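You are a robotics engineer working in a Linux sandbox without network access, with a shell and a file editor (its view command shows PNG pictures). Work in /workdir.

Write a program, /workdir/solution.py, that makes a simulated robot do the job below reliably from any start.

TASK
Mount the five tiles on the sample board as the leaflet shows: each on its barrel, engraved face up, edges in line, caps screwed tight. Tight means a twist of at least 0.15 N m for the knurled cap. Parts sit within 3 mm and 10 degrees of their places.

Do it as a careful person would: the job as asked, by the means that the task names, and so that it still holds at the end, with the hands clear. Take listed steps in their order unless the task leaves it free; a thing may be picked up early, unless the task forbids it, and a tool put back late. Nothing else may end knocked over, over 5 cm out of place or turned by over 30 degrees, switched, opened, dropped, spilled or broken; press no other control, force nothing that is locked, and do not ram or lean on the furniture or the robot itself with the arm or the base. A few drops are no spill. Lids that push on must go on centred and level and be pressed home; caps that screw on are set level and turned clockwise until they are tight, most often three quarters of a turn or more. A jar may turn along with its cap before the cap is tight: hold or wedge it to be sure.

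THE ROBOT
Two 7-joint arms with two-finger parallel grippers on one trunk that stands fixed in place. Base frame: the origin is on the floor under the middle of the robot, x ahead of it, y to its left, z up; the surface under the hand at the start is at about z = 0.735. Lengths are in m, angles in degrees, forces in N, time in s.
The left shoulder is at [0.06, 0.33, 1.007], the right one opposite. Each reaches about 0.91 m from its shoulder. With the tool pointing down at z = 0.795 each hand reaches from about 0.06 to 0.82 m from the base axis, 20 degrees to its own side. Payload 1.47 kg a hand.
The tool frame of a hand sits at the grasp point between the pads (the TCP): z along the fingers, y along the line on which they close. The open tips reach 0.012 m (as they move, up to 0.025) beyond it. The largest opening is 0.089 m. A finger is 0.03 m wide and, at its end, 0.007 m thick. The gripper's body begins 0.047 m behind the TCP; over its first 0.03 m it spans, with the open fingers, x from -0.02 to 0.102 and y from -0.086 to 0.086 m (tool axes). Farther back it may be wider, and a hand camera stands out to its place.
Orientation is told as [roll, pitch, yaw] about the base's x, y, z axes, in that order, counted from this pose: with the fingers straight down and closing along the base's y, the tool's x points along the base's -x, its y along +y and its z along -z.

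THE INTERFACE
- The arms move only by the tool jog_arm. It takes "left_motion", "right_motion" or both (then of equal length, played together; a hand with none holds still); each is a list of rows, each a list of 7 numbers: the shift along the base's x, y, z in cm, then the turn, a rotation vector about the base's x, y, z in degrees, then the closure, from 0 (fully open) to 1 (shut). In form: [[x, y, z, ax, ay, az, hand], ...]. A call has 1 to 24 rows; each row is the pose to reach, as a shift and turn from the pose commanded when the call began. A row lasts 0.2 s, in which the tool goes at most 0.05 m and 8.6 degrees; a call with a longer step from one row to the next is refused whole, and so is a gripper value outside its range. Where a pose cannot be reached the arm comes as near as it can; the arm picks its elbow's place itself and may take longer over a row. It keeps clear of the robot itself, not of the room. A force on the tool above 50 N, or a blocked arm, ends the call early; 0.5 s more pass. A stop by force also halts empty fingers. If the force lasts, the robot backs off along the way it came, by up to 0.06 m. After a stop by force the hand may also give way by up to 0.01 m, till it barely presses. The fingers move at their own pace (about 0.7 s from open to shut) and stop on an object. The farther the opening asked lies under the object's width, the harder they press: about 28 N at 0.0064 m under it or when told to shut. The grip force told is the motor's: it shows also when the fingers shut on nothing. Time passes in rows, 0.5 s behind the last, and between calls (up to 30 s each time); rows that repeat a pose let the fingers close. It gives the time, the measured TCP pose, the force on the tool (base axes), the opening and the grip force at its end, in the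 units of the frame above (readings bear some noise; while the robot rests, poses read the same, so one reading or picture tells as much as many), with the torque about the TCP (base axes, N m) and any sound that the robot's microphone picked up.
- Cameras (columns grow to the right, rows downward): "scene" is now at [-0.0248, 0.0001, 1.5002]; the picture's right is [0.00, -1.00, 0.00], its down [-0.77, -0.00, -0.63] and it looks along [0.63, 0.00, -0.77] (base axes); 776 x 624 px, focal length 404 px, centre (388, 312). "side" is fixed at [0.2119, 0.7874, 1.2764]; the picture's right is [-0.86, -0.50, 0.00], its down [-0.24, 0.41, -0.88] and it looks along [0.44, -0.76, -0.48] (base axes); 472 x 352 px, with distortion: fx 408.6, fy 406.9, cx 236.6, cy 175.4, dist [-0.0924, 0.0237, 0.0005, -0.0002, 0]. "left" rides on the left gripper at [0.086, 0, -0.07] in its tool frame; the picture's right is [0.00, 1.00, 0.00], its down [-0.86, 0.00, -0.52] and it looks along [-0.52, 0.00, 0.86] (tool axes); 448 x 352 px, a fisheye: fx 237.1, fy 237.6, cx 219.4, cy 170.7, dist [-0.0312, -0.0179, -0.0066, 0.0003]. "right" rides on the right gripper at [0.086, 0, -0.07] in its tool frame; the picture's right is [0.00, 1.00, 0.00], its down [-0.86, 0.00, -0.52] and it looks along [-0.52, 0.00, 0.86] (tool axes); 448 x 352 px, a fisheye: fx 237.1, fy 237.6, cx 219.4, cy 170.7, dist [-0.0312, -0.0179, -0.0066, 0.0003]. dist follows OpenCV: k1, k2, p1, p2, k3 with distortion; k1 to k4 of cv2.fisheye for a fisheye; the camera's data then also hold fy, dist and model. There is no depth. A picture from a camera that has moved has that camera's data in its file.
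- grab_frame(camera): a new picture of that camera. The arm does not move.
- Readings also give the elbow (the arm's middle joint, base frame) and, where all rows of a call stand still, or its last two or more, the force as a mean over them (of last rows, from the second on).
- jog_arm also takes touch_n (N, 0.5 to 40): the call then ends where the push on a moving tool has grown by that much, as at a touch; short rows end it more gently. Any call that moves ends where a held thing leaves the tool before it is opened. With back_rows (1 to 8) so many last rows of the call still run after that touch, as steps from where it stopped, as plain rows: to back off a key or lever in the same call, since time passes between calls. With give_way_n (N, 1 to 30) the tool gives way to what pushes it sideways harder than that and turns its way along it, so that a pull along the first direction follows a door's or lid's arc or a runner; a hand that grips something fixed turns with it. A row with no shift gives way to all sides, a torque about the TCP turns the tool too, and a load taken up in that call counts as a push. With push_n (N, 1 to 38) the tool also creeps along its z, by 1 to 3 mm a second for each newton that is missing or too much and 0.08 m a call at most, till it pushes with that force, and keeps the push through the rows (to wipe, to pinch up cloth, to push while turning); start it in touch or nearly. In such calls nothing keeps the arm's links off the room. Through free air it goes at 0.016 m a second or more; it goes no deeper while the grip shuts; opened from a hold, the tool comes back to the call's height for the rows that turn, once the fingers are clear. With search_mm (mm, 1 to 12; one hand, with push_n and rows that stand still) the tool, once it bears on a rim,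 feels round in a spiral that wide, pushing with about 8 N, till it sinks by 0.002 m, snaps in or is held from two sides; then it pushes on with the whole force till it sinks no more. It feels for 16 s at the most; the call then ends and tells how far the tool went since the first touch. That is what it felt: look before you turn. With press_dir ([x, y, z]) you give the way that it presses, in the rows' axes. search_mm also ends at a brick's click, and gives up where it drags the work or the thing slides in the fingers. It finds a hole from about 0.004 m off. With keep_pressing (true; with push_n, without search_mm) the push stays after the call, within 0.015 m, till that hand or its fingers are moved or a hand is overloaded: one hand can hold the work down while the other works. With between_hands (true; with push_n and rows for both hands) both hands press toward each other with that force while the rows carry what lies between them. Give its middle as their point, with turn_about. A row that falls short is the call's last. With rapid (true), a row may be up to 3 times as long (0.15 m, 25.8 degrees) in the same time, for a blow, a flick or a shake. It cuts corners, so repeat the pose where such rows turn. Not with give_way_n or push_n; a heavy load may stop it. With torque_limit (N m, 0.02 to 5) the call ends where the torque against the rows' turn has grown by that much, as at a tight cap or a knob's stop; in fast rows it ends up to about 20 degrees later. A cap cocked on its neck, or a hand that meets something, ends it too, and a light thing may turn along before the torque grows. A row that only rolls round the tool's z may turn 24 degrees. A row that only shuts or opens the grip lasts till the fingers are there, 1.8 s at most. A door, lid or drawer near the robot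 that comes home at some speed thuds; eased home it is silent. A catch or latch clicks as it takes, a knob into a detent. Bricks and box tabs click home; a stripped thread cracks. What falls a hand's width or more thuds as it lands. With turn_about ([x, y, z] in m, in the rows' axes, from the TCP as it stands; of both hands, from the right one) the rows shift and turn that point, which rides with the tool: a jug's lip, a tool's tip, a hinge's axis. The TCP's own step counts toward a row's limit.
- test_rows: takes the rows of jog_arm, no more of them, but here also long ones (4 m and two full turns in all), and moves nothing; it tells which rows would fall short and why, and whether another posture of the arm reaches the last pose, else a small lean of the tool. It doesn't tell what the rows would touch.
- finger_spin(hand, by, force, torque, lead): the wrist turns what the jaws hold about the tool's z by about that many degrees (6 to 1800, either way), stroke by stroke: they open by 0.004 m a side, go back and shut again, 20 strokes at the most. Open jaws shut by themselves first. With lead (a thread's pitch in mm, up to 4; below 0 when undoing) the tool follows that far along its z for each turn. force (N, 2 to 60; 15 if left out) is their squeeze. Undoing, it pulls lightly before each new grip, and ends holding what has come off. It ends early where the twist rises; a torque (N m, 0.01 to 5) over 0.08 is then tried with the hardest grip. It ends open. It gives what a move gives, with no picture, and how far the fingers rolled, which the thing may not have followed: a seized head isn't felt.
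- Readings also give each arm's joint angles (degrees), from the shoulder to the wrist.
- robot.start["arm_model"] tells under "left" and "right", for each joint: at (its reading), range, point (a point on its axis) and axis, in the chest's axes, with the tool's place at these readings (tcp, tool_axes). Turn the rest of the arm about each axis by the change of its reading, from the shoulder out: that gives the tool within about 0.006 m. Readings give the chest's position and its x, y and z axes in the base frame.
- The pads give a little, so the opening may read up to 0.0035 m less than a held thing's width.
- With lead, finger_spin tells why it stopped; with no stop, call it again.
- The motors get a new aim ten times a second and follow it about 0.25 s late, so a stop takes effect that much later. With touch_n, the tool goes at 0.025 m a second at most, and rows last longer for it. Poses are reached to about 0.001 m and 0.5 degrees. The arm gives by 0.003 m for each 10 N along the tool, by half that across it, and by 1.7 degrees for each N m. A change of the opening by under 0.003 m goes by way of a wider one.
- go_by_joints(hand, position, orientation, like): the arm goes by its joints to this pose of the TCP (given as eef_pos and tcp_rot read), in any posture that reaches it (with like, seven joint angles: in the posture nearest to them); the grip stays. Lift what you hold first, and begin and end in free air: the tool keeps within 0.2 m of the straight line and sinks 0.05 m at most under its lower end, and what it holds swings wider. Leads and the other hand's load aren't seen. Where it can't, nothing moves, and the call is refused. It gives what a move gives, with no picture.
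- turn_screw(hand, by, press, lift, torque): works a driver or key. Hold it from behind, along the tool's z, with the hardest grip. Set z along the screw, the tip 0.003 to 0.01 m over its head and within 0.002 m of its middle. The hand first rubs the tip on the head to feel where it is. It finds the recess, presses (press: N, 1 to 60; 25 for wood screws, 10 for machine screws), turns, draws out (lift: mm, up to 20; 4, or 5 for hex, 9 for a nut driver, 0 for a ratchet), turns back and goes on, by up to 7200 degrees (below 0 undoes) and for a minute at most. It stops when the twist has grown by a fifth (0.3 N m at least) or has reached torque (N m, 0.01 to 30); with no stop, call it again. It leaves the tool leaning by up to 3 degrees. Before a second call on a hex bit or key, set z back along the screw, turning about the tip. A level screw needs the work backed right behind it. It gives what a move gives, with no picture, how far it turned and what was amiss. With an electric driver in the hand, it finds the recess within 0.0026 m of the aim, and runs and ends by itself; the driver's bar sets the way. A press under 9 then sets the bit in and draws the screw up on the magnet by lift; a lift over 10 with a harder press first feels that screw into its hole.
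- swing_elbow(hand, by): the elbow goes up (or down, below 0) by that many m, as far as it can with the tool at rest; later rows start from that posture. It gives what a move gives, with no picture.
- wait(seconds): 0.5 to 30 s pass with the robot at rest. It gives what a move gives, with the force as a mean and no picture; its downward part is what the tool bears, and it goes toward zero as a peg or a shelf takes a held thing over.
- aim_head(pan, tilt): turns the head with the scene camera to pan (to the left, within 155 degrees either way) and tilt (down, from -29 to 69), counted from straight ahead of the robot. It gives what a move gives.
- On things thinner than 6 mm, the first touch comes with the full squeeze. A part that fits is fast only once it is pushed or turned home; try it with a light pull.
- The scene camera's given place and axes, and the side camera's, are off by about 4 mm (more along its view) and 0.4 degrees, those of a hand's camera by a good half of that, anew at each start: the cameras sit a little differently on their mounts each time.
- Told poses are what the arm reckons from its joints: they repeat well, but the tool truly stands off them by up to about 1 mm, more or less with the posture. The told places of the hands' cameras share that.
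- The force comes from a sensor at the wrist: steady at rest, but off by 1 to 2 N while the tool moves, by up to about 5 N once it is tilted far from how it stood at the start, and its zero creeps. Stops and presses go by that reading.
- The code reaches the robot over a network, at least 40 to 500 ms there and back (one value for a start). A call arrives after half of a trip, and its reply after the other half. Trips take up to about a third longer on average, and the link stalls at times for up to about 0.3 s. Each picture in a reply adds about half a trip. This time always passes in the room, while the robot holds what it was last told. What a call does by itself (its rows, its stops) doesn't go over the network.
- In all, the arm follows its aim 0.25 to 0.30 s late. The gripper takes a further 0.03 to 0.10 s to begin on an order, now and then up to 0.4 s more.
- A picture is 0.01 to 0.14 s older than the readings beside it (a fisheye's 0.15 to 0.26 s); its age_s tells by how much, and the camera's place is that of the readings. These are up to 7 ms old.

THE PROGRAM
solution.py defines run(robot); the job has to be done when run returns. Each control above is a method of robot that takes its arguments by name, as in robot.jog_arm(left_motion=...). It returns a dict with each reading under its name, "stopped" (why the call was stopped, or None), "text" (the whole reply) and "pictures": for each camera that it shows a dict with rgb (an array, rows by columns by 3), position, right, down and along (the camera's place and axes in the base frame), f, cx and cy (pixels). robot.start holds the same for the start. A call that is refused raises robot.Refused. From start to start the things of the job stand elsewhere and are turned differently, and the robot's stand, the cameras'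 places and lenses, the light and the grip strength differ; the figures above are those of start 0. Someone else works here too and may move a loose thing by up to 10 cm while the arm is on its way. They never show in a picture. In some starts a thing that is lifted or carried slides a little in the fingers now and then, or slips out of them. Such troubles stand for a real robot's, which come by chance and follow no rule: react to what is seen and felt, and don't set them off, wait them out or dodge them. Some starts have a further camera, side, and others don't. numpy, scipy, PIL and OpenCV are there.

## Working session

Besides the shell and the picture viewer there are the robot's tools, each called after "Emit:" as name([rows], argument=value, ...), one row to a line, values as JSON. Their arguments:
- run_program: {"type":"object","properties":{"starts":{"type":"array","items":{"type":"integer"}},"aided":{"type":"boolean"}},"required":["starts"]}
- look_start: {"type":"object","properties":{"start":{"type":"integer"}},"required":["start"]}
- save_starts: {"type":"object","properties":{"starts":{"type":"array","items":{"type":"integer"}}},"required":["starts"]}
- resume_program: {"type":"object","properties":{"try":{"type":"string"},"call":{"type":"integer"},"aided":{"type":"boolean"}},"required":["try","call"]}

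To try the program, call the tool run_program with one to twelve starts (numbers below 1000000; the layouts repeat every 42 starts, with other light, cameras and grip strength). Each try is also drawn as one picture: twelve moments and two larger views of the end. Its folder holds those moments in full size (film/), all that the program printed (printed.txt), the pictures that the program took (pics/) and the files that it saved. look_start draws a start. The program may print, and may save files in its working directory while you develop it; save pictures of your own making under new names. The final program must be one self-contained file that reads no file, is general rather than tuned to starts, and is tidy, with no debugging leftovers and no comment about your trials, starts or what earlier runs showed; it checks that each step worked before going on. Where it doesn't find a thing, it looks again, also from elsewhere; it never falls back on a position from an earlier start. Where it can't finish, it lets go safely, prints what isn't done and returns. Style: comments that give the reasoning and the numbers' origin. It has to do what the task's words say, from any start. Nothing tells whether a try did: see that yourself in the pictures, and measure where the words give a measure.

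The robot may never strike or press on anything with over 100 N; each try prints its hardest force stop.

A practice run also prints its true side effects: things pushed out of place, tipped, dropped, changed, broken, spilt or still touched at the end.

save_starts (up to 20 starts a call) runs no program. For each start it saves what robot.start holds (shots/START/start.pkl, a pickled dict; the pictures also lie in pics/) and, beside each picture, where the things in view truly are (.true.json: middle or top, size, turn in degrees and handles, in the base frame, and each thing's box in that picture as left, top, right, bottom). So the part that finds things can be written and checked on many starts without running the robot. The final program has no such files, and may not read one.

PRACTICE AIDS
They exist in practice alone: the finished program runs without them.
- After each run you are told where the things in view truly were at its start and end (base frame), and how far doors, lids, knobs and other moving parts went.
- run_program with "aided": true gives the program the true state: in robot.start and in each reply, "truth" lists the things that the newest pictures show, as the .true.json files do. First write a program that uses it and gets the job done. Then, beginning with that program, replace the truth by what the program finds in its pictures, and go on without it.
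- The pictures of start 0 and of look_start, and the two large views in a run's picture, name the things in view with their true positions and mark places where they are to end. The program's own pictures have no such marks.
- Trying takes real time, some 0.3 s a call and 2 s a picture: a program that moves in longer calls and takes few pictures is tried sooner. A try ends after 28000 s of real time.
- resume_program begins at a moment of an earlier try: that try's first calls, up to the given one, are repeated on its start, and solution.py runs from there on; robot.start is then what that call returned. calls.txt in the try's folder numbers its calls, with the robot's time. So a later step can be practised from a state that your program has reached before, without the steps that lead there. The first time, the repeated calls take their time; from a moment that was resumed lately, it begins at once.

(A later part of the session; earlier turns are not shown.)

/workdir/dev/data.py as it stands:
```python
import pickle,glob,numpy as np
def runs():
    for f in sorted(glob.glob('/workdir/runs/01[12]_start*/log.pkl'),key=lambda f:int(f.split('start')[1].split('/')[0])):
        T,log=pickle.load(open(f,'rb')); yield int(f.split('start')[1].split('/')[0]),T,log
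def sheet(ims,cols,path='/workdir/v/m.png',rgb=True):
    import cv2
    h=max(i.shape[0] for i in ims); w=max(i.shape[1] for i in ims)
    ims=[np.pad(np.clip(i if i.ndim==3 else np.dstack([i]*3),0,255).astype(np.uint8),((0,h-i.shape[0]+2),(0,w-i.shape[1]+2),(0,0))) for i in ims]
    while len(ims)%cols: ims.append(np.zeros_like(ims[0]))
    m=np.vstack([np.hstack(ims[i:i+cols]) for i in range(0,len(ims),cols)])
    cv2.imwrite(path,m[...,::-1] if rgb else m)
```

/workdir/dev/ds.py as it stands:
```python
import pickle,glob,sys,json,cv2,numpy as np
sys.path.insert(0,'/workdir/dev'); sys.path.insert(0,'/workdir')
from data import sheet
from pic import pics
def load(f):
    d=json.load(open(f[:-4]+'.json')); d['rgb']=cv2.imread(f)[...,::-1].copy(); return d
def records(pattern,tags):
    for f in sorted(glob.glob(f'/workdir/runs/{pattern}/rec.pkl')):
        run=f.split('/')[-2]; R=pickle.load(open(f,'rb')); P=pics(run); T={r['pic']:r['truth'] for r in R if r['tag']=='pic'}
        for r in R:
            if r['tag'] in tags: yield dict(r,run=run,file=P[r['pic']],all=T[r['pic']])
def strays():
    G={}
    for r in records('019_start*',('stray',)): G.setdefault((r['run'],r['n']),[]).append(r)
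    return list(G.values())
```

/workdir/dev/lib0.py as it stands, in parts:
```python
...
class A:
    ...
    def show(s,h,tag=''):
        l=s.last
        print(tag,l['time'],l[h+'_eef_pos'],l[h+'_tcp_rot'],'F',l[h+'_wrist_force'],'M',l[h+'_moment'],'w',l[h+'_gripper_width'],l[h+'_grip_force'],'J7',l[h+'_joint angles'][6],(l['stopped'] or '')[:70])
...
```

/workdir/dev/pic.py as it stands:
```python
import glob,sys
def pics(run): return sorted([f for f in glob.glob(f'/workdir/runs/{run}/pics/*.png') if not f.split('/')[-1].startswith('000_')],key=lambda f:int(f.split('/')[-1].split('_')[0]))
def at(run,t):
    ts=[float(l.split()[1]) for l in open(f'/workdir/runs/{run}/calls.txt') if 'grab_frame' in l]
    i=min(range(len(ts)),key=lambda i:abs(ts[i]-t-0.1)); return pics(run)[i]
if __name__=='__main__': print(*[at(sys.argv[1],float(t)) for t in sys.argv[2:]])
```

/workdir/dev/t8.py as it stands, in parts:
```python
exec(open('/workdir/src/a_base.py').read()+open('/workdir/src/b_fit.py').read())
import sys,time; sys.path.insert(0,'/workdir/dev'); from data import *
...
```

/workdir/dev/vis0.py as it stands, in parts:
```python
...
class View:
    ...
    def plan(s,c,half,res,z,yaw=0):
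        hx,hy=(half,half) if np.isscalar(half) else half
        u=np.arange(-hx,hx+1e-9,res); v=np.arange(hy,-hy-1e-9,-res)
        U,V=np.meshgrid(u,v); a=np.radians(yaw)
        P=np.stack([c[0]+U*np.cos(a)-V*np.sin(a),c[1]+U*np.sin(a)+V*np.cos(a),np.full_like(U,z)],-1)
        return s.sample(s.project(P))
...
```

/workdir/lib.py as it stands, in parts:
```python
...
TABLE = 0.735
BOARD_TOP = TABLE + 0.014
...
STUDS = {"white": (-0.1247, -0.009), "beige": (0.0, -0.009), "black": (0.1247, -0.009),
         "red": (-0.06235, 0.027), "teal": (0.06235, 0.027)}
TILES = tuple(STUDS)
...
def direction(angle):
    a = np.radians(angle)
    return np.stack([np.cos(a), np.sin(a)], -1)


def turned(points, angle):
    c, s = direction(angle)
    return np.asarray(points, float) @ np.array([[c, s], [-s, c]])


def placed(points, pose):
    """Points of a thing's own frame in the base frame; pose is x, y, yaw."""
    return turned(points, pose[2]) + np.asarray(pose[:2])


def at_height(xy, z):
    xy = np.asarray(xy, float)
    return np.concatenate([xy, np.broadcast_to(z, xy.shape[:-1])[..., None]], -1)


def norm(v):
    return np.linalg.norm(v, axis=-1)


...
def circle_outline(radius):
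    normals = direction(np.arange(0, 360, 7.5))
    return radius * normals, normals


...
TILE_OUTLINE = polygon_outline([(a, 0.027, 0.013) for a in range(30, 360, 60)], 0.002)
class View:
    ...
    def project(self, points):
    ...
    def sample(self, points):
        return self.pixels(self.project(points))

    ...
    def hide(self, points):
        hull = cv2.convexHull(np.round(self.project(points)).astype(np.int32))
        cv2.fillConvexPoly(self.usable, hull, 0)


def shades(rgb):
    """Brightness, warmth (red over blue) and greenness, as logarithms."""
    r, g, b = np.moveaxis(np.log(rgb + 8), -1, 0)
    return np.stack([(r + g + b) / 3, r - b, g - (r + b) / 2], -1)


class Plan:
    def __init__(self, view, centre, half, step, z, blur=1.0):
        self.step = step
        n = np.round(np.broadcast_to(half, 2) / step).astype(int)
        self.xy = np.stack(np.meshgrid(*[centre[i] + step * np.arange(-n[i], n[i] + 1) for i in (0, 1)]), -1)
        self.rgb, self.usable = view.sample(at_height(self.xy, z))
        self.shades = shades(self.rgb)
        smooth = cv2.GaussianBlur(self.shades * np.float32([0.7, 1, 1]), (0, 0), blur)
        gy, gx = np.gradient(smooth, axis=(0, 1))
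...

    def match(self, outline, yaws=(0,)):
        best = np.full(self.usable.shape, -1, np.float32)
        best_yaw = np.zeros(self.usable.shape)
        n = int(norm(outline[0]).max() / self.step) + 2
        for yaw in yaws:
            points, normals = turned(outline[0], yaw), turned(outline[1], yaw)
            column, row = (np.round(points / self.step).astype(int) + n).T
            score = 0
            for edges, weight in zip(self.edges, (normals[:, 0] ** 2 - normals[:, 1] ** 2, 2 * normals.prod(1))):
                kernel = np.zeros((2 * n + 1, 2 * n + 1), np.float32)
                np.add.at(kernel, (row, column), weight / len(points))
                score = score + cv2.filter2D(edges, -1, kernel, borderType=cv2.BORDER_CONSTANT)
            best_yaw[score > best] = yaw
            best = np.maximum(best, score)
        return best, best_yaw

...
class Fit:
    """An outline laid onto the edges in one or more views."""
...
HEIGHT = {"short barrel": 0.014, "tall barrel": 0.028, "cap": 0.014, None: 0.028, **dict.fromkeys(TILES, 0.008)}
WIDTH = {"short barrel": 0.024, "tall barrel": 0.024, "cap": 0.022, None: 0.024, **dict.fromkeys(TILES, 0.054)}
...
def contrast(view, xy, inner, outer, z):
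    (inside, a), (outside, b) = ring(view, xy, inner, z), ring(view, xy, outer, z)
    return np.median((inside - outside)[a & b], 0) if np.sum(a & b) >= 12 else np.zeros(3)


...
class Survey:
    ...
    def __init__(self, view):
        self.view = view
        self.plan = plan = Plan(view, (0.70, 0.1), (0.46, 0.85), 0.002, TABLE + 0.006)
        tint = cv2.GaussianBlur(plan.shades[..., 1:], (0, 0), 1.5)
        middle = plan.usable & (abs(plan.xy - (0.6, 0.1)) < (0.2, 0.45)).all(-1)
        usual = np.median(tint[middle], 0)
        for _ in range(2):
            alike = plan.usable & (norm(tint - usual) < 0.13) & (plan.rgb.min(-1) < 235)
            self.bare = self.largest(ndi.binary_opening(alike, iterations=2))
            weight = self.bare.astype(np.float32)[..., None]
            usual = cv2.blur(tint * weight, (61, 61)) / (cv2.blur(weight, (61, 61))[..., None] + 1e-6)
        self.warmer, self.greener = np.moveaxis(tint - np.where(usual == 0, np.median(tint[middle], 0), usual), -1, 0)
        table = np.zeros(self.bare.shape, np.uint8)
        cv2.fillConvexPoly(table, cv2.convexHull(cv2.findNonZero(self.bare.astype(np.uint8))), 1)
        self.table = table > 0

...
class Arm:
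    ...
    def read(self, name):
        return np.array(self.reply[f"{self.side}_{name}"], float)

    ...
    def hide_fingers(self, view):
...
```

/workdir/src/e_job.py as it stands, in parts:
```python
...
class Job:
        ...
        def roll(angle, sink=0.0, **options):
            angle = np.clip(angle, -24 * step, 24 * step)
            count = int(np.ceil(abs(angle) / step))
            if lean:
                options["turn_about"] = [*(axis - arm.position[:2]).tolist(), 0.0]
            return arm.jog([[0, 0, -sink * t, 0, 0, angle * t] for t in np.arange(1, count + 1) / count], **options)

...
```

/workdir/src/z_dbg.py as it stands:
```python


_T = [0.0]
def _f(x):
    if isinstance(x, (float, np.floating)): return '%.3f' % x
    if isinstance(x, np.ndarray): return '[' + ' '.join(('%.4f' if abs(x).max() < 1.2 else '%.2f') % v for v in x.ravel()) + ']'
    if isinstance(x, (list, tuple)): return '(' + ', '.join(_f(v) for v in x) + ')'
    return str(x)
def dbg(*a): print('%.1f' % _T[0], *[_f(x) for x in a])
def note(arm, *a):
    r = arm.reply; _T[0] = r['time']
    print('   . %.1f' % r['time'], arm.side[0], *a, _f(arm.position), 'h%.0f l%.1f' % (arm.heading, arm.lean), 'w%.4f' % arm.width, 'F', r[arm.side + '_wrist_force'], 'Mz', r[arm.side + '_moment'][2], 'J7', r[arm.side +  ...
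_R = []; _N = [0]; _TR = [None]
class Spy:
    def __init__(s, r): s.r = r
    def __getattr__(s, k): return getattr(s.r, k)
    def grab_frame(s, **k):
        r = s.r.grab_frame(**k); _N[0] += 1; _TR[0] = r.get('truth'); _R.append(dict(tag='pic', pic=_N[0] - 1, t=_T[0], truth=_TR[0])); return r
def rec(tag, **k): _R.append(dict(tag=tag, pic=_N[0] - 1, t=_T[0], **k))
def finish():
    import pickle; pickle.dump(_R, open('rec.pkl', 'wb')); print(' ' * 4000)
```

View /workdir/start0/pics/000_scene.png

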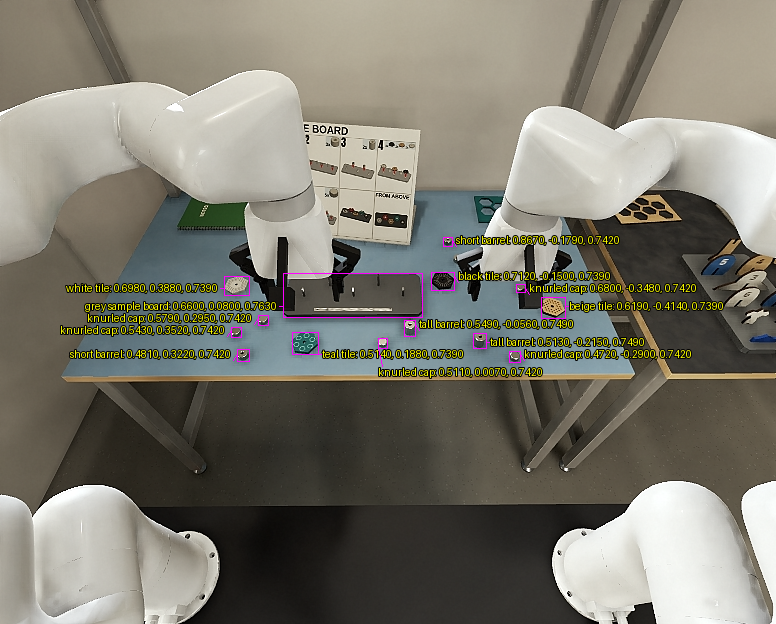

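```bash
cd /workdir; cat src/[a-d]_*.py src/z_dbg.py > lib.py; cat > dev/u1.py <<'E'
import sys; sys.path.insert(0,'/workdir/dev')
from ds import *
from lib import *
rows={}
for g in strays():
    for r in g[1:2]+g[2:3]:
        v=View(load(r['file']),r['fix'])
        for t in r['all']:
            if 'board' in t['name'] or 'tile' in t['name']: continue
            c=np.array(t['centre'])
            if norm(c[:2]-r['truth']['centre'][:2])>0.09: continue
            tilt=t['tilt']; key=(t['name'],'up' if tilt<5 else 'inv' if tilt>175 else 'other')
            p=Plan(v,c[:2],0.016,0.0004,t['foot_top_z'][1])
            if p.usable.all(): rows.setdefault(key,[]).append(p.rgb)
print({k:len(v) for k,v in rows.items()})
ims=[]
for k,n in ((('knurled cap','up'),32),(('knurled cap','inv'),16),(('short barrel','up'),16),(('tall barrel','up'),16)):
    L=rows[k]; L=L[::max(len(L)//n,1)][:n]; ims+=L+[np.zeros_like(L[0])]*(n-len(L))
sheet(ims,16)
E
python3 dev/u1.py
```

```text
{('short barrel', 'inv'): 9, ('tall barrel', 'other'): 13, ('knurled cap', 'up'): 34, ('knurled cap', 'other'): 14, ('knurled cap', 'inv'): 14, ('short barrel', 'up'): 50, ('tall barrel', 'up'): 21, ('tall barrel', 'inv'): 4}
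```

View /workdir/v/m.png

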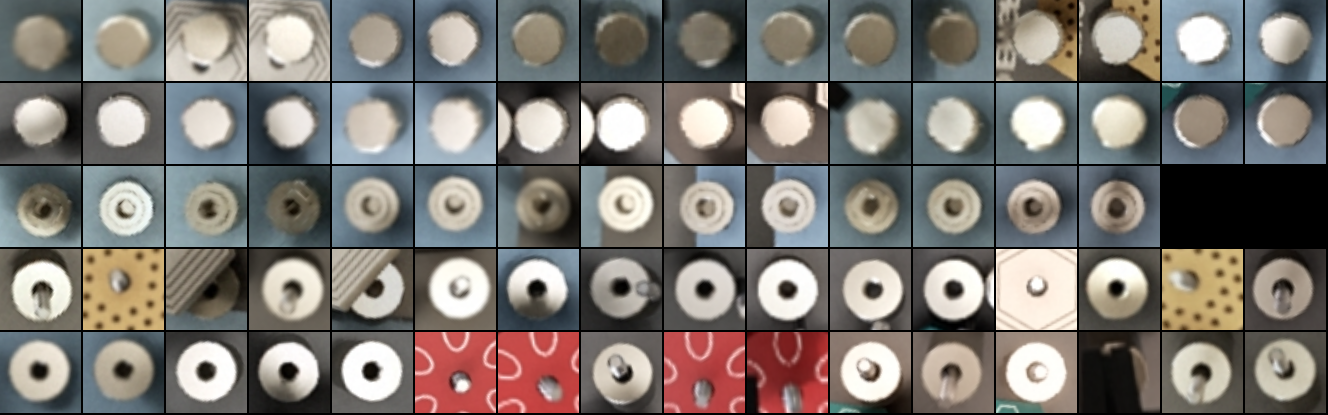

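```bash
cd /workdir; cat > dev/u2.py <<'E'
import sys; sys.path.insert(0,'/workdir/dev')
from ds import *
from lib import *
np.set_printoptions(precision=3,suppress=True,linewidth=200)
rows={}; ims={}
for g in strays():
    for r in g:
        v=View(load(r['file']),r['fix'])
        for t in r['all']:
            if 'tile' not in t['name']: continue
            c=np.array(t['centre'])
            if norm(c[:2]-v.place[:2])>0.14 or 5<t['tilt']<175: continue
            z=t['foot_top_z'][1]
            p=Plan(v,c[:2],0.034,0.0006,z)
            if not p.usable.all(): continue
            key=(t['name'],t['tilt']>90)
            fit=Fit([v],TILE_OUTLINE,[*c[:2],t['yaw']],z,(0.002,0.0012),(0.005,0.005,5,0.0003))
            if fit.agree<0.6: continue
            pts=np.array([TILE_OUTLINE[0]*s for s in np.arange(0.3,0.9,0.02)])
            rgb,u=v.sample(at_height(placed(pts,fit.pose),z)); b=shades(rgb)[...,0]
            m=np.median(b); d=b-cv2.GaussianBlur(b,(0,0),4)
            ringwise=np.std(np.mean(d,1)); along=np.std(d-np.mean(d,1)[:,None])
            rows.setdefault(key,[]).append([ringwise,along,np.percentile(b,97)-m,np.percentile(b,3)-m,*contrast(v,c[:2],np.arange(0.008,0.025,0.002),(0.039,0.041,0.043),z),c[2]])
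            ims.setdefault(key,[]).append(p.rgb)
for k in sorted(rows):
    a=np.array(rows[k]); print(k,len(a)); print(np.percentile(a,[0,10,50,90,100],axis=0))
L=[]
for k in sorted(ims):
    I=ims[k]; I=I[::max(len(I)//11,1)][:11]; L+=I+[np.zeros_like(I[0])]*(11-len(I))
sheet(L,11)
E
python3 dev/u2.py
```

```text
('beige tile', False) 25
[[ 0.045  0.08   0.022 -1.225  0.029  0.259  0.065  0.739]
 [ 0.073  0.138  0.03  -1.032  0.083  0.315  0.069  0.739]
 [ 0.087  0.185  0.135 -0.752  0.455  0.47   0.078  0.753]
 [ 0.118  0.242  0.505 -0.569  0.67   0.823  0.097  0.767]
 [ 0.126  0.262  0.561 -0.332  0.733  0.9    0.106  0.767]]
('black tile', False) 19
[[ 0.057  0.19   0.479 -1.319 -1.005  0.048 -0.033  0.739]
 [ 0.063  0.216  0.488 -1.053 -0.912  0.195 -0.031  0.739]
 [ 0.075  0.27   0.757 -0.411 -0.65   0.315 -0.022  0.753]
 [ 0.092  0.333  1.007 -0.213 -0.237  0.389 -0.012  0.753]
 [ 0.097  0.449  1.073 -0.197 -0.115  0.42  -0.009  0.767]]
('red tile', False) 24
[[ 0.026  0.168  0.43  -1.787 -0.806  0.819 -0.653  0.739]
 [ 0.03   0.185  0.537 -0.971 -0.711  0.967 -0.592  0.739]
 [ 0.037  0.254  0.636 -0.177 -0.607  1.267 -0.503  0.739]
 [ 0.054  0.308  0.838 -0.092 -0.115  1.448 -0.434  0.781]
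 [ 0.057  0.329  1.007 -0.071  0.026  1.613 -0.394  0.781]]
('red tile', True) 4
[[ 0.003  0.017  0.108 -0.72  -0.217  0.911 -0.602  0.753]
 [ 0.003  0.022  0.122 -0.687 -0.207  0.931 -0.588  0.753]
 [ 0.006  0.048  0.241 -0.393 -0.182  1.044 -0.527  0.753]
 [ 0.008  0.082  0.425 -0.108 -0.073  1.18  -0.449  0.753]
 [ 0.009  0.09   0.467 -0.08  -0.027  1.211 -0.427  0.753]]
('teal tile', False) 20
[[ 0.028  0.115  0.323 -0.682 -0.67  -0.941  0.243  0.739]
 [ 0.038  0.144  0.423 -0.584 -0.609 -0.752  0.26   0.739]
 [ 0.056  0.19   0.559 -0.187 -0.464 -0.493  0.323  0.739]
 [ 0.078  0.242  0.786 -0.07   0.026 -0.342  0.397  0.753]
 [ 0.091  0.293  0.932 -0.061  0.181 -0.309  0.471  0.753]]
('white tile', False) 24
[[ 0.016  0.011  0.035 -2.404  0.239 -0.071 -0.025  0.739]
 [ 0.025  0.02   0.045 -0.874  0.262 -0.032 -0.023  0.739]
 [ 0.045  0.028  0.098 -0.247  0.632  0.051 -0.001  0.753]
 [ 0.071  0.092  0.277 -0.122  0.779  0.38   0.012  0.763]
 [ 0.09   0.259  0.424 -0.056  0.869  0.41   0.019  0.767]]
```

View /workdir/v/m.png

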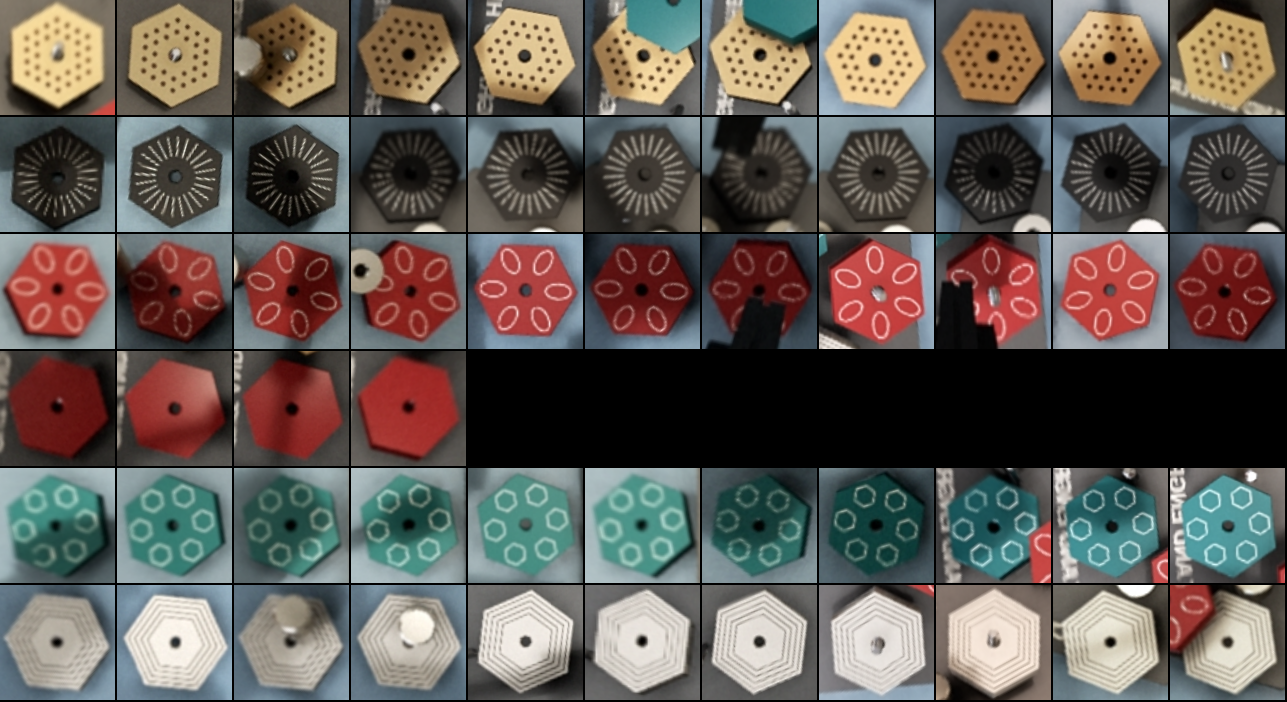

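```bash
cd /workdir; cp -r src src_v1; python3 - <<'E'
import re
s=open('src/a_base.py').read()
old=s[s.index('class Plan:'):s.index('    def match(self')]
new='''def edge_field(rgb, usable, blur):
    """Edge strength from 0 to 1, split by the cosine and sine of twice the edge normal's angle."""
    smooth = cv2.GaussianBlur(shades(rgb) * np.float32([0.7, 1, 1]), (0, 0), blur)
    gy, gx = np.gradient(smooth, axis=(0, 1))
    power = (gx * gx + gy * gy).sum(-1)
    inner = ndi.binary_erosion(usable, iterations=3)
    floor = 8 * np.median(power[inner]) + 1e-4 if inner.any() else 1
    return [(e.sum(-1) * inner / (power + floor)).astype(np.float32) for e in (gx * gx - gy * gy, 2 * gx * gy)], power


class Plan:
    def __init__(self, view, centre, half, step, z, blur=1.0):
        self.step = step
        n = np.round(np.broadcast_to(half, 2) / step).astype(int)
        self.xy = np.stack(np.meshgrid(*[centre[i] + step * np.arange(-n[i], n[i] + 1) for i in (0, 1)]), -1)
        self.rgb, self.usable = view.sample(at_height(self.xy, z))
        self.edges, _ = edge_field(self.rgb, self.usable, blur)

'''
s=s.replace(old,new); open('src/a_base.py','w').write(s)
s=open('src/c_see.py').read()
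s=s.replace('cv2.GaussianBlur(plan.shades[..., 1:], (0, 0), 1.5)','cv2.GaussianBlur(shades(plan.rgb)[..., 1:], (0, 0), 1.5)')
open('src/c_see.py','w').write(s)
E
cat > src/c_stray.py <<'E'


class Prism:
    """A part as a wire frame that can be laid into views in any attitude."""

    def __init__(self, kind):
        self.half = HEIGHT[kind] / 2
        angles = np.arange(0, 360, 15.0)
        if kind in TILES:
            rim = direction(angles) * (0.027 / np.cos(np.radians(angles % 60 - 30)))[:, None]
        else:
            rim = direction(angles) * WIDTH[kind] / 2
        self.corners = np.array([at_height(rim, z) for z in (self.half, 0, -self.half)], np.float32)
        side = turned(np.roll(rim, -1, 0) - rim, -90)
        self.normals = at_height(side / norm(side)[:, None], 0).astype(np.float32)

    def score(self, view, field, centres, turns):
        """For each pose, the mean edge strength along the outline that it would show."""
        eye = np.einsum("ni,nij->nj", view.place - centres, turns)
        side = eye @ self.normals.T > np.sum(self.normals * self.corners[1], 1)
        points = centres[:, None] + self.corners.reshape(-1, 3) @ turns.transpose(0, 2, 1)
        uv = view.project(points).astype(np.float32).reshape(-1, 3, 24, 2)
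        start = np.concatenate([uv[:, 0], uv[:, 2], uv[:, 0], uv[:, 2]], 1)
        end = np.concatenate([np.roll(uv[:, ::2], -1, 2).reshape(-1, 48, 2), uv[:, 1], uv[:, 1]], 1)
        rims = [(side ^ face) + 0.4 * (side & face) for face in (eye[:, 2:] > self.half, eye[:, 2:] < -self.half)]
        flanks = side ^ np.roll(side, 1, 1)
        (du, dv), (u, v) = np.moveaxis(end - start, -1, 0), np.moveaxis(end + start, -1, 0) / 2
        length = np.hypot(du, dv) + 1e-6
        weight = np.hstack([*rims, flanks, flanks]) * length
        cos, sin, usable = np.moveaxis(cv2.remap(field, u, v, cv2.INTER_LINEAR), -1, 0)
        along = (cos * (dv * dv - du * du) - 2 * sin * du * dv) / length ** 2
        return np.sum(weight * (along + 0.25 * (1 - usable)), 1) / weight.sum(1)

    def depth(self, turns):
        """How far the part reaches below its middle."""
        return -(turns[:, 2] @ self.corners.reshape(-1, 3).T).min(1)


def find_stray(views, kind, centre, half, floors, allowed):
    prism, random = Prism(kind), np.random.default_rng(0)
    count = 24000
    if kind in TILES:
        tilt = random.uniform(-15, 30, count).clip(0)
    else:
        tilt = random.choice([0, 25, 90, 90, 90], count)
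    azimuth, yaw = random.uniform(0, 360, (2, count))
    turns = Rotation.from_euler("ZYZ", np.c_[azimuth, tilt, yaw], degrees=True).as_matrix()
    centres = at_height(centre + random.uniform(-half, half, (count, 2)), random.choice(floors, count) + prism.depth(turns))
    for blur, spreads in ((2.5, (4, 3, 3, 2, 2)), (1.0, (1.5, 1.5, 1, 1, 0.7, 0.5, 0.4))):
        fields = []
        for view in views:
            edges, power = edge_field(view.rgb, view.usable > 0, blur)
            crest = (power / (ndi.maximum_filter(power, 5) + 1e-9)) ** 0.5
            fields.append(np.dstack([edges[0] * crest, edges[1] * crest, view.usable]).astype(np.float32))
        for spread in spreads:
            fits = (centres[:, 2] - prism.depth(turns) > TABLE - 0.002) & allowed(centres)
            centres, turns = centres[fits], turns[fits]
            if not fits.any():
                return 0, None, None
            scores = np.mean([prism.score(view, field, centres, turns) for view, field in zip(views, fields)], 0)
            order = np.argsort(-scores)
            # The best pose of each 4 mm cell breeds, so that one lucky place does not crowd out the others.
            best = order[np.sort(np.unique(np.round(centres[order] / 0.004), axis=0, return_index=True)[1])]
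            winner = scores[best[0]], centres[best[0]], turns[best[0]]
            parents = best[(random.random(2000) ** 2 * min(len(best), 40 * spread)).astype(int)]
            noise = random.normal(size=(2000, 6)) * spread * random.random((2000, 1))
            centres = np.r_[centres[best[:100]], centres[parents] + 0.001 * noise[:, :3]]
            wobble = Rotation.from_rotvec(noise[:, 3:] * 0.002 / WIDTH[kind]).as_matrix()
            turns = np.r_[turns[best[:100]], wobble @ turns[parents]]
    return winner
E
cat src/[a-d]_*.py src/z_dbg.py > lib.py
cat > dev/u3.py <<'E'
import sys,time; sys.path.insert(0,'/workdir/dev')
from ds import *
from lib import *
np.set_printoptions(precision=1,suppress=True,linewidth=200)
def hide_known(v,r):
    me=np.array(r['truth']['centre'])
    class A: pass
    a=A(); a.width=r['width']; a.position=r['tcp']; a.axes=r['axes']; Arm.hide_fingers(a,v)
    for t in r['all']:
        c=np.array(t['centre'])
        if 'board' in t['name'] or norm(c-me)<0.004: continue
        rad=0.031 if 'tile' in t['name'] else 0.012
        if 'tile' in t['name']: rim=placed(0.033*direction(np.arange(0,360,60)),[*c[:2],t['yaw']])
        else: rim=c[:2]+circle_outline(0.0135)[0]
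        v.hide(np.vstack([at_height(rim,z) for z in t['foot_top_z']]))
    return v
if __name__=='__main__':
  ims=[]; rng=np.random.default_rng(1)
  G=[g for g in strays() if len(g)>=2]
  for n,g in enumerate(G):
    if len(sys.argv)>1 and n%2!=int(sys.argv[1]): continue
    r=g[0]; t=r['truth']; c=np.array(t['centre']); views=[hide_known(View(load(r['file']),r['fix']),r) for r in g]
    t0=time.time()
    s,p,R=find_stray(views,r['kind'],c[:2]+rng.uniform(-.04,.04,2),0.08,[TABLE,TABLE,BOARD_TOP,BOARD_TOP,0.771,0.785],lambda c:c[:,2]<0.81)
    dt=time.time()-t0
    s2,p2,_=find_stray(views,r['kind'],c[:2],0.08,[TABLE,TABLE,BOARD_TOP,BOARD_TOP,0.771,0.785],lambda q:(q[:,2]<0.81)&(norm(q[:,:2]-c[:2])>WIDTH[r['kind']]*1.2))
    tilt=np.degrees(np.arccos(abs(R[2,2])))
    print(n,r['run'][9:],r['kind'],len(g),'z %.3f tilt %d'%(c[2],t['tilt']),'-> score %.2f err'%s,(p-c)*1e3,'tilt %d'%tilt,'| false %.2f'%s2,'%.1fs'%dt,'BAD' if norm(p-c)>0.005 or abs(tilt-min(t['tilt'],180-t['tilt']))>12 else '',flush=True)
E
(python3 dev/u3.py 0 > /tmp/a0 & python3 dev/u3.py 1 > /tmp/a1; wait); cat /tmp/a0 /tmp/a1 | sort -n
```

```text
0 126 short barrel 3 z 0.756 tilt 180 -> score 0.76 err [-1.2  1.3  1.4] tilt 11 | false 0.38 1.8s 
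1 126 tall barrel 3 z 0.747 tilt 90 -> score 0.63 err [0.1 1.  1.3] tilt 89 | false 0.31 1.6s 
2 126 white 3 z 0.747 tilt 17 -> score 0.79 err [-0.   0.   1.9] tilt 18 | false 0.37 1.4s 
3 126 black 3 z 0.739 tilt 0 -> score 0.85 err [ 0.4  1.2 -1.4] tilt 0 | false 0.29 1.5s 
4 126 teal 3 z 0.739 tilt 0 -> score 0.74 err [ 0.3 -0.5  0.3] tilt 3 | false 0.33 1.6s 
5 126 cap 3 z 0.760 tilt 45 -> score 0.42 err [ 0.2  0.8 -5.5] tilt 11 | false 0.39 1.5s BAD
6 126 cap 3 z 0.742 tilt 180 -> score 0.70 err [ 0.1  1.2 -0.4] tilt 8 | false 0.38 1.7s 
7 126 cap 3 z 0.746 tilt 139 -> score 0.49 err [ 0.2  2.1 -1.2] tilt 26 | false 0.31 1.5s BAD
8 128 tall barrel 3 z 0.749 tilt 0 -> score 0.73 err [-0.2  1.6  2.3] tilt 11 | false 0.29 1.6s 
9 128 white 3 z 0.739 tilt 0 -> score 0.86 err [ 0.6 -0.1  2.5] tilt 0 | false 0.26 1.6s 
10 128 black 3 z 0.761 tilt 16 -> score 0.48 err [ 0.7 -0.6  1.2] tilt 17 | false 0.31 1.6s 
11 128 red 3 z 0.753 tilt 180 -> score 0.87 err [ 0.9 -0.3  1.6] tilt 1 | false 0.28 1.6s 
12 128 cap 3 z 0.742 tilt 180 -> score 0.78 err [-1.1 -0.1 -0.2] tilt 9 | false 0.43 1.4s 
13 128 cap 3 z 0.750 tilt 0 -> score 0.29 err [15.5 25.8 -5.4] tilt 85 | false 0.35 1.2s BAD
14 128 cap 3 z 0.742 tilt 0 -> score 0.66 err [-0.4 -0.2 -0.6] tilt 7 | false 0.18 1.2s 
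15 129 short barrel 3 z 0.756 tilt 0 -> score 0.76 err [-0.2  0.6  0.3] tilt 8 | false 0.36 1.5s 
16 129 tall barrel 3 z 0.747 tilt 90 -> score 0.58 err [ 0.2 -0.7  0.5] tilt 88 | false 0.29 1.6s 
17 129 tall barrel 3 z 0.749 tilt 180 -> score 0.68 err [-0.7  0.1  0.3] tilt 7 | false 0.31 1.4s 
18 129 white 3 z 0.762 tilt 19 -> score 0.66 err [ 0.1 -0.3  0. ] tilt 18 | false 0.26 1.4s 
19 129 black 3 z 0.753 tilt 0 -> score 0.65 err [ 1.3  0.3 -1.1] tilt 3 | false 0.26 1.5s 
20 129 red 3 z 0.739 tilt 0 -> score 0.81 err [ 0.7 -0.2  0.1] tilt 3 | false 0.28 1.6s 
21 129 teal 3 z 0.749 tilt 23 -> score 0.63 err [0.1 0.  0.9] tilt 25 | false 0.35 1.4s 
22 129 cap 3 z 0.746 tilt 90 -> score 0.49 err [-0.8 -0.2 -0.8] tilt 81 | false 0.32 1.7s 
23 129 cap 3 z 0.778 tilt 0 -> score 0.33 err [-0.7 -3.4 -1.5] tilt 22 | false 0.30 1.4s BAD
24 129 cap 3 z 0.756 tilt 180 -> score 0.73 err [ 0.6 -0.8 -0.4] tilt 10 | false 0.40 1.5s 
25 131 short barrel 3 z 0.756 tilt 180 -> score 0.75 err [-0.4  0.   0. ] tilt 8 | false 0.39 1.3s 
26 131 short barrel 3 z 0.742 tilt 0 -> score 0.78 err [-0.5  0.4  0.5] tilt 7 | false 0.34 1.3s 
27 131 short barrel 3 z 0.756 tilt 0 -> score 0.70 err [-1.1 -0.  -0. ] tilt 8 | false 0.29 1.4s 
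28 131 tall barrel 3 z 0.747 tilt 90 -> score 0.65 err [-0.3 -1.   0.3] tilt 89 | false 0.34 1.4s 
29 131 tall barrel 3 z 0.763 tilt 0 -> score 0.71 err [-1.4  1.6  0.4] tilt 10 | false 0.32 1.5s 
30 131 white 3 z 0.753 tilt 0 -> score 0.85 err [ 0.1 -0.5  1.1] tilt 1 | false 0.29 1.4s 
31 131 beige 3 z 0.753 tilt 0 -> score 0.78 err [-0.2 -1.1  0.7] tilt 2 | false 0.30 1.4s 
32 131 black 3 z 0.753 tilt 0 -> score 0.76 err [ 0.5 -0.5 -0. ] tilt 2 | false 0.36 1.3s 
33 131 red 3 z 0.739 tilt 0 -> score 0.85 err [ 0.1 -0.7  1. ] tilt 2 | false 0.35 1.4s 
34 131 teal 3 z 0.759 tilt 168 -> score 0.66 err [ 0.3 -0.6 -0.6] tilt 9 | false 0.27 1.5s 
35 131 cap 3 z 0.742 tilt 0 -> score 0.56 err [-0.5  0.3  0. ] tilt 6 | false 0.34 1.6s 
36 131 cap 3 z 0.756 tilt 0 -> score 0.55 err [-1.2 -0.8 -2.5] tilt 7 | false 0.33 1.6s 
37 131 cap 3 z 0.742 tilt 0 -> score 0.64 err [ 0.2 -1.  -0.3] tilt 9 | false 0.35 1.6s 
38 132 short barrel 3 z 0.756 tilt 0 -> score 0.76 err [-0.4  1.   0.4] tilt 9 | false 0.41 1.3s 
39 132 beige 3 z 0.739 tilt 0 -> score 0.92 err [-0.5  1.4  1.6] tilt 2 | false 0.22 1.4s 
40 132 black 3 z 0.753 tilt 0 -> score 0.69 err [-0.4  1.  -1.1] tilt 3 | false 0.33 1.4s 
41 132 teal 3 z 0.753 tilt 0 -> score 0.76 err [ 0.8  0.6 -0.3] tilt 2 | false 0.28 1.5s 
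42 132 cap 3 z 0.742 tilt 180 -> score 0.67 err [-0.2  0.8 -0.4] tilt 8 | false 0.36 1.4s 
43 132 cap 3 z 0.756 tilt 0 -> score 0.54 err [-1.   0.5 -1.3] tilt 5 | false 0.35 1.5s 
44 133 beige 3 z 0.739 tilt 0 -> score 0.90 err [-0.2 -0.1  1.5] tilt 0 | false 0.28 1.5s 
45 133 black 3 z 0.747 tilt 15 -> score 0.75 err [-0.2 -0.6 -0. ] tilt 17 | false 0.22 1.5s 
46 133 red 3 z 0.739 tilt 0 -> score 0.87 err [-0.3 -0.7  0.5] tilt 2 | false 0.26 1.4s 
47 133 teal 3 z 0.761 tilt 18 -> score 0.68 err [-0.3 -0.2  0.6] tilt 17 | false 0.33 1.5s 
48 133 cap 3 z 0.756 tilt 0 -> score 0.52 err [-0.9 -0.2 -3.9] tilt 12 | false 0.33 1.4s BAD
49 133 cap 3 z 0.746 tilt 90 -> score 0.54 err [-0.   0.3 -3.2] tilt 6 | false 0.35 1.4s BAD
50 133 cap 3 z 0.746 tilt 90 -> score 0.42 err [0.9 2.3 0.5] tilt 17 | false 0.31 1.3s BAD
51 138 short barrel 3 z 0.756 tilt 0 -> score 0.79 err [-0.6  0.5 -0.2] tilt 8 | false 0.45 1.7s 
52 138 white 3 z 0.753 tilt 0 -> score 0.73 err [-0.  -0.2  1.1] tilt 1 | false 0.25 1.5s 
53 138 black 3 z 0.748 tilt 18 -> score 0.73 err [0.  0.3 0.8] tilt 20 | false 0.28 1.2s 
54 138 red 3 z 0.758 tilt 12 -> score 0.66 err [-0.2 -1.3  0.8] tilt 10 | false 0.33 1.4s 
55 138 teal 3 z 0.739 tilt 0 -> score 0.72 err [-0.1 -1.   0.9] tilt 1 | false 0.31 1.4s 
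56 138 cap 3 z 0.742 tilt 0 -> score 0.63 err [-0.7  0.4 -0.6] tilt 7 | false 0.38 1.3s 
57 138 cap 3 z 0.742 tilt 180 -> score 0.77 err [-0.7  0.1 -0.3] tilt 8 | false 0.30 1.2s 
58 138 cap 3 z 0.746 tilt 90 -> score 0.51 err [2.5 1.2 0.1] tilt 34 | false 0.19 1.5s BAD
59 143 tall barrel 3 z 0.763 tilt 0 -> score 0.71 err [-2.5  0.6  0.4] tilt 8 | false 0.31 1.3s 
60 143 beige 3 z 0.753 tilt 0 -> score 0.81 err [-1.   0.   0.9] tilt 0 | false 0.24 1.3s 
61 143 red 3 z 0.739 tilt 0 -> score 0.89 err [-0.9  0.3  1. ] tilt 1 | false 0.36 1.4s 
62 143 teal 3 z 0.739 tilt 0 -> score 0.69 err [-0.2 -0.3  1.4] tilt 6 | false 0.29 1.5s 
63 143 cap 3 z 0.746 tilt 90 -> score 0.50 err [-2.4 -0.8 -4.3] tilt 9 | false 0.33 1.6s BAD
64 143 cap 3 z 0.742 tilt 180 -> score 0.70 err [-1.7  1.   0.1] tilt 9 | false 0.33 1.6s 
65 143 cap 3 z 0.756 tilt 0 -> score 0.65 err [-1.7  0.9 -1.7] tilt 10 | false 0.31 1.6s 
```

```bash
cd /workdir; cat > dev/u4.py <<'E'
import sys,time; sys.path.insert(0,'/workdir/dev')
from u3 import *
G=[g for g in strays() if len(g)>=2]; ims=[]
for n in map(int,sys.argv[1:]):
    g=G[n]; c=np.array(g[0]['truth']['centre'])
    for r in g:
        v=View(load(r['file']),r['fix']); u=v.project(c)
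        im=cv2.getRectSubPix(v.rgb,(64,64),tuple(map(float,u))); im=cv2.resize(im,None,fx=3,fy=3,interpolation=cv2.INTER_CUBIC)
        cv2.putText(im,str(n),(2,14),0,.5,(255,255,0),1); ims.append(im)
sheet(ims,6)
E
python3 dev/u4.py 22 49 50 58 63 5 7 13 23 48
```

```text
(no output)
```

View /workdir/v/m.png

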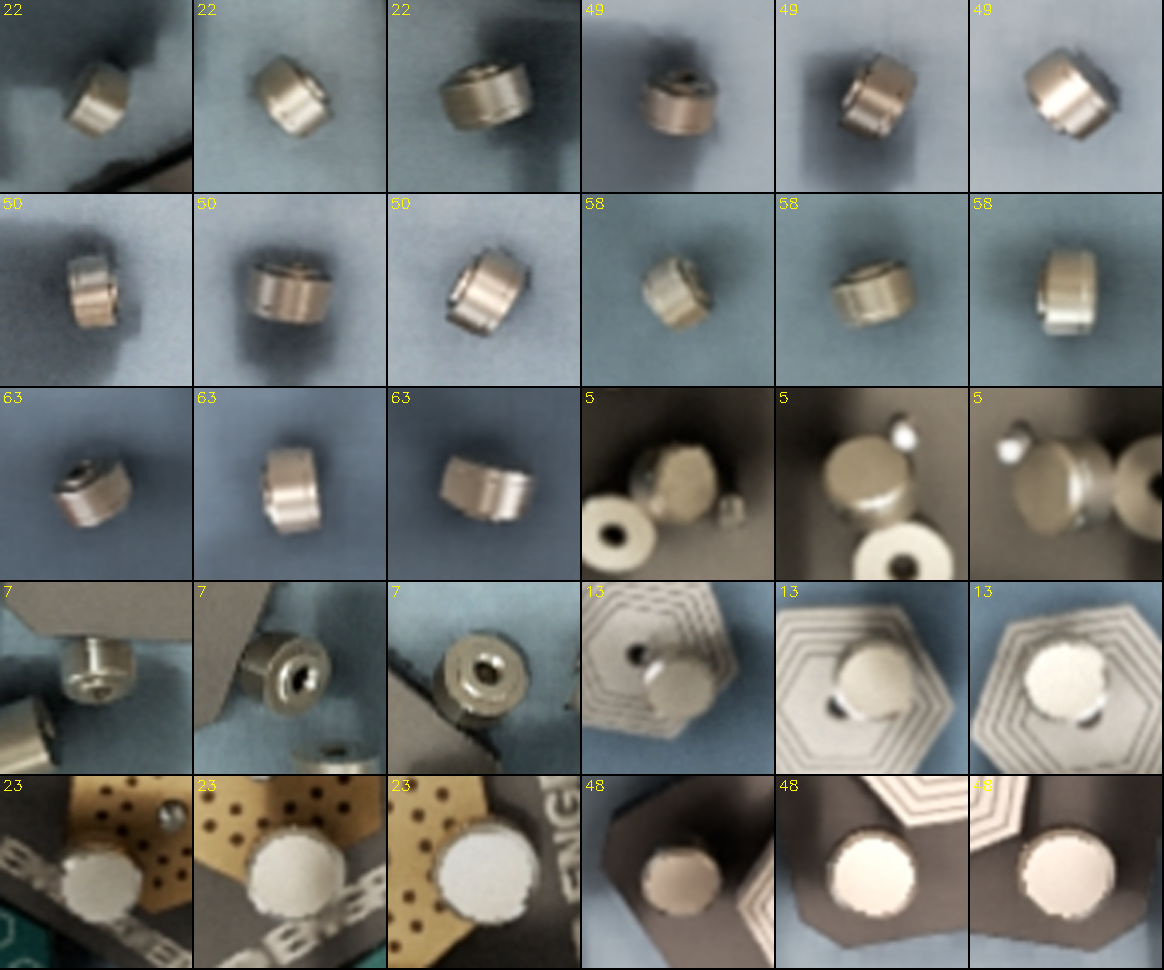

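```bash
cd /workdir; python3 - <<'E'
s=open('src/c_stray.py').read()
s=s.replace("self.half = HEIGHT[kind] / 2","self.half = 0.0058 if kind == 'cap' else HEIGHT[kind] / 2")
s=s[:s.index('def find_stray')]+'''def find_stray(views, kind, centre, half, floors, allowed):
    prism, random = Prism(kind), np.random.default_rng(0)
    count = 30000

    def turns():
        return Rotation.from_euler("ZYZ", poses[:, 3:], degrees=True).as_matrix()

    # A pose is the part's middle, the azimuth and tilt of its axis, and its turn about that axis.
    poses = np.c_[centre + random.uniform(-half, half, (count, 2)), random.choice(floors, count),
                  random.uniform(0, 360, count), random.choice([0, 12, 22] if kind in TILES else [0, 40, 90, 90], count),
                  random.uniform(0, 60, count)]
    poses[:, 2] += prism.depth(turns())
    for blur, spreads in ((2.0, (4, 3, 3, 2, 2)), (1.0, (1.5, 1.5, 1, 1, 0.7, 0.5, 0.4))):
        fields = []
        for view in views:
            edges, power = edge_field(view.rgb, view.usable > 0, blur)
            crest = (power / (ndi.maximum_filter(power, 5) + 1e-9)) ** 0.5
            fields.append(np.dstack([edges[0] * crest, edges[1] * crest, view.usable]).astype(np.float32))
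        for spread in spreads:
            poses = poses[(poses[:, 2] - prism.depth(turns()) > TABLE - 0.002) & allowed(poses[:, :3])]
            if not len(poses):
                return 0, None, None
            propped, matrices = poses[:, 4] % 90 != 0, turns()
            scores = np.mean([prism.score(view, field, poses[:, :3], matrices) for view, field in zip(views, fields)], 0) - 0.06 * propped
            order = np.argsort(-scores)
            # The best pose of each cell breeds, so that one lucky guess does not crowd out the others.
            cells = np.round(poses[order, :5] / (0.004, 0.004, 0.004, 1e6, 30))
            best = order[np.sort(np.unique(cells, axis=0, return_index=True)[1])]
            winner = scores[best[0]], poses[best[0], :3], matrices[best[0]]
            parents = best[(random.random(2000) ** 2 * min(len(best), 50 * spread)).astype(int)]
            noise = random.normal(size=(2000, 6)) * spread * random.random((2000, 1)) * (0.001, 0.001, 0.001, 8, 3, 2)
            noise[:, 4] *= propped[parents]
            noise[:, 5] -= noise[:, 3]
            poses = np.r_[poses[best[:100]], poses[parents] + noise]
    return winner
'''
open('src/c_stray.py','w').write(s)
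s=open('dev/u3.py').read()
s=s.replace("norm(c-me)<0.004: continue","norm(c-me)<0.004 or ('tile' in t['name'])!=(r['kind'] in TILES): continue\n        if 'barrel' in t['name'] and any(k in TILES and norm(placed(STUDS[s],r['board'])-c[:2])<0.008 for k,s in r['done']): continue")
open('dev/u3.py','w').write(s)
E
cat src/[a-d]_*.py src/z_dbg.py > lib.py
(python3 dev/u3.py 0 > /tmp/a0 & python3 dev/u3.py 1 > /tmp/a1; wait); cat /tmp/a0 /tmp/a1 | sort -n | grep -E 'cap|BAD|barrel'; cat /tmp/a0 /tmp/a1 | grep -vE 'cap|barrel' | sed 's/.*score \([0-9.]*\).*false \([0-9.]*\).*/\1:\2/' | sort | tr '\n' ' '
```

```text
0 126 short barrel 3 z 0.756 tilt 180 -> score 0.70 err [-1.1  1.5  1.6] tilt 12 | false 0.33 2.0s BAD
1 126 tall barrel 3 z 0.747 tilt 90 -> score 0.63 err [0.2 1.  1.4] tilt 90 | false 0.29 2.0s 
5 126 cap 3 z 0.760 tilt 45 -> score 0.40 err [ 44.1 -52.2  20.8] tilt 89 | false 0.40 2.0s BAD
6 126 cap 3 z 0.742 tilt 180 -> score 0.68 err [ 0.9  1.1 -0.3] tilt 0 | false 0.38 2.0s 
7 126 cap 3 z 0.746 tilt 139 -> score 0.47 err [ 0.4  1.6 -4.4] tilt 0 | false 0.34 1.9s BAD
8 128 tall barrel 3 z 0.749 tilt 0 -> score 0.69 err [ 0.  -0.8  1.2] tilt 0 | false 0.28 2.1s 
12 128 cap 3 z 0.742 tilt 180 -> score 0.74 err [-0.6 -0.4  0.4] tilt 0 | false 0.35 1.5s 
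14 128 cap 3 z 0.742 tilt 0 -> score 0.67 err [ 0.  -0.2 -1. ] tilt 0 | false 0.18 1.5s 
16 129 tall barrel 3 z 0.747 tilt 90 -> score 0.57 err [ 0.4 -0.7  0.6] tilt 89 | false 0.37 1.4s 
22 129 cap 3 z 0.746 tilt 90 -> score 0.53 err [-0.4 -0.7  0.8] tilt 89 | false 0.33 1.5s 
24 129 cap 3 z 0.756 tilt 180 -> score 0.67 err [ 1.2 -0.8  0.6] tilt 0 | false 0.48 1.5s 
0.47:0.23 0.69:0.24 0.72:0.27 0.73:0.31 0.84:0.27 0.85:0.20 0.85:0.26 /workdir/dev/u3.py:28: RuntimeWarning: invalid value encountered in arccos
  tilt=np.degrees(np.arccos(abs(R[2,2])))
Traceback (most recent call last):
  File "/workdir/dev/u3.py", line 29, in <module>
    print(n,r['run'][9:],r['kind'],len(g),'z %.3f tilt %d'%(c[2],t['tilt']),'-> score %.2f err'%s,(p-c)*1e3,'tilt %d'%tilt,'| false %.2f'%s2,'%.1fs'%dt,'BAD' if norm(p-c)>0.005 or abs(tilt-min(t['tilt'],180-t['tilt']))>12 else '',flush=True)
                                                                                                            ~~~~~~~~~^~~~~
ValueError: cannot convert float NaN to integer
/workdir/dev/u3.py:28: RuntimeWarning: invalid value encountered in arccos
  tilt=np.degrees(np.arccos(abs(R[2,2])))
Traceback (most recent call last):
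  File "/workdir/dev/u3.py", line 29, in <module>
    print(n,r['run'][9:],r['kind'],len(g),'z %.3f tilt %d'%(c[2],t['tilt']),'-> score %.2f err'%s,(p-c)*1e3,'tilt %d'%tilt,'| false %.2f'%s2,'%.1fs'%dt,'BAD' if norm(p-c)>0.005 or abs(tilt-min(t['tilt'],180-t['tilt']))>12 else '',flush=True)
                                                                                                            ~~~~~~~~~^~~~~
ValueError: cannot convert float NaN to integer
```

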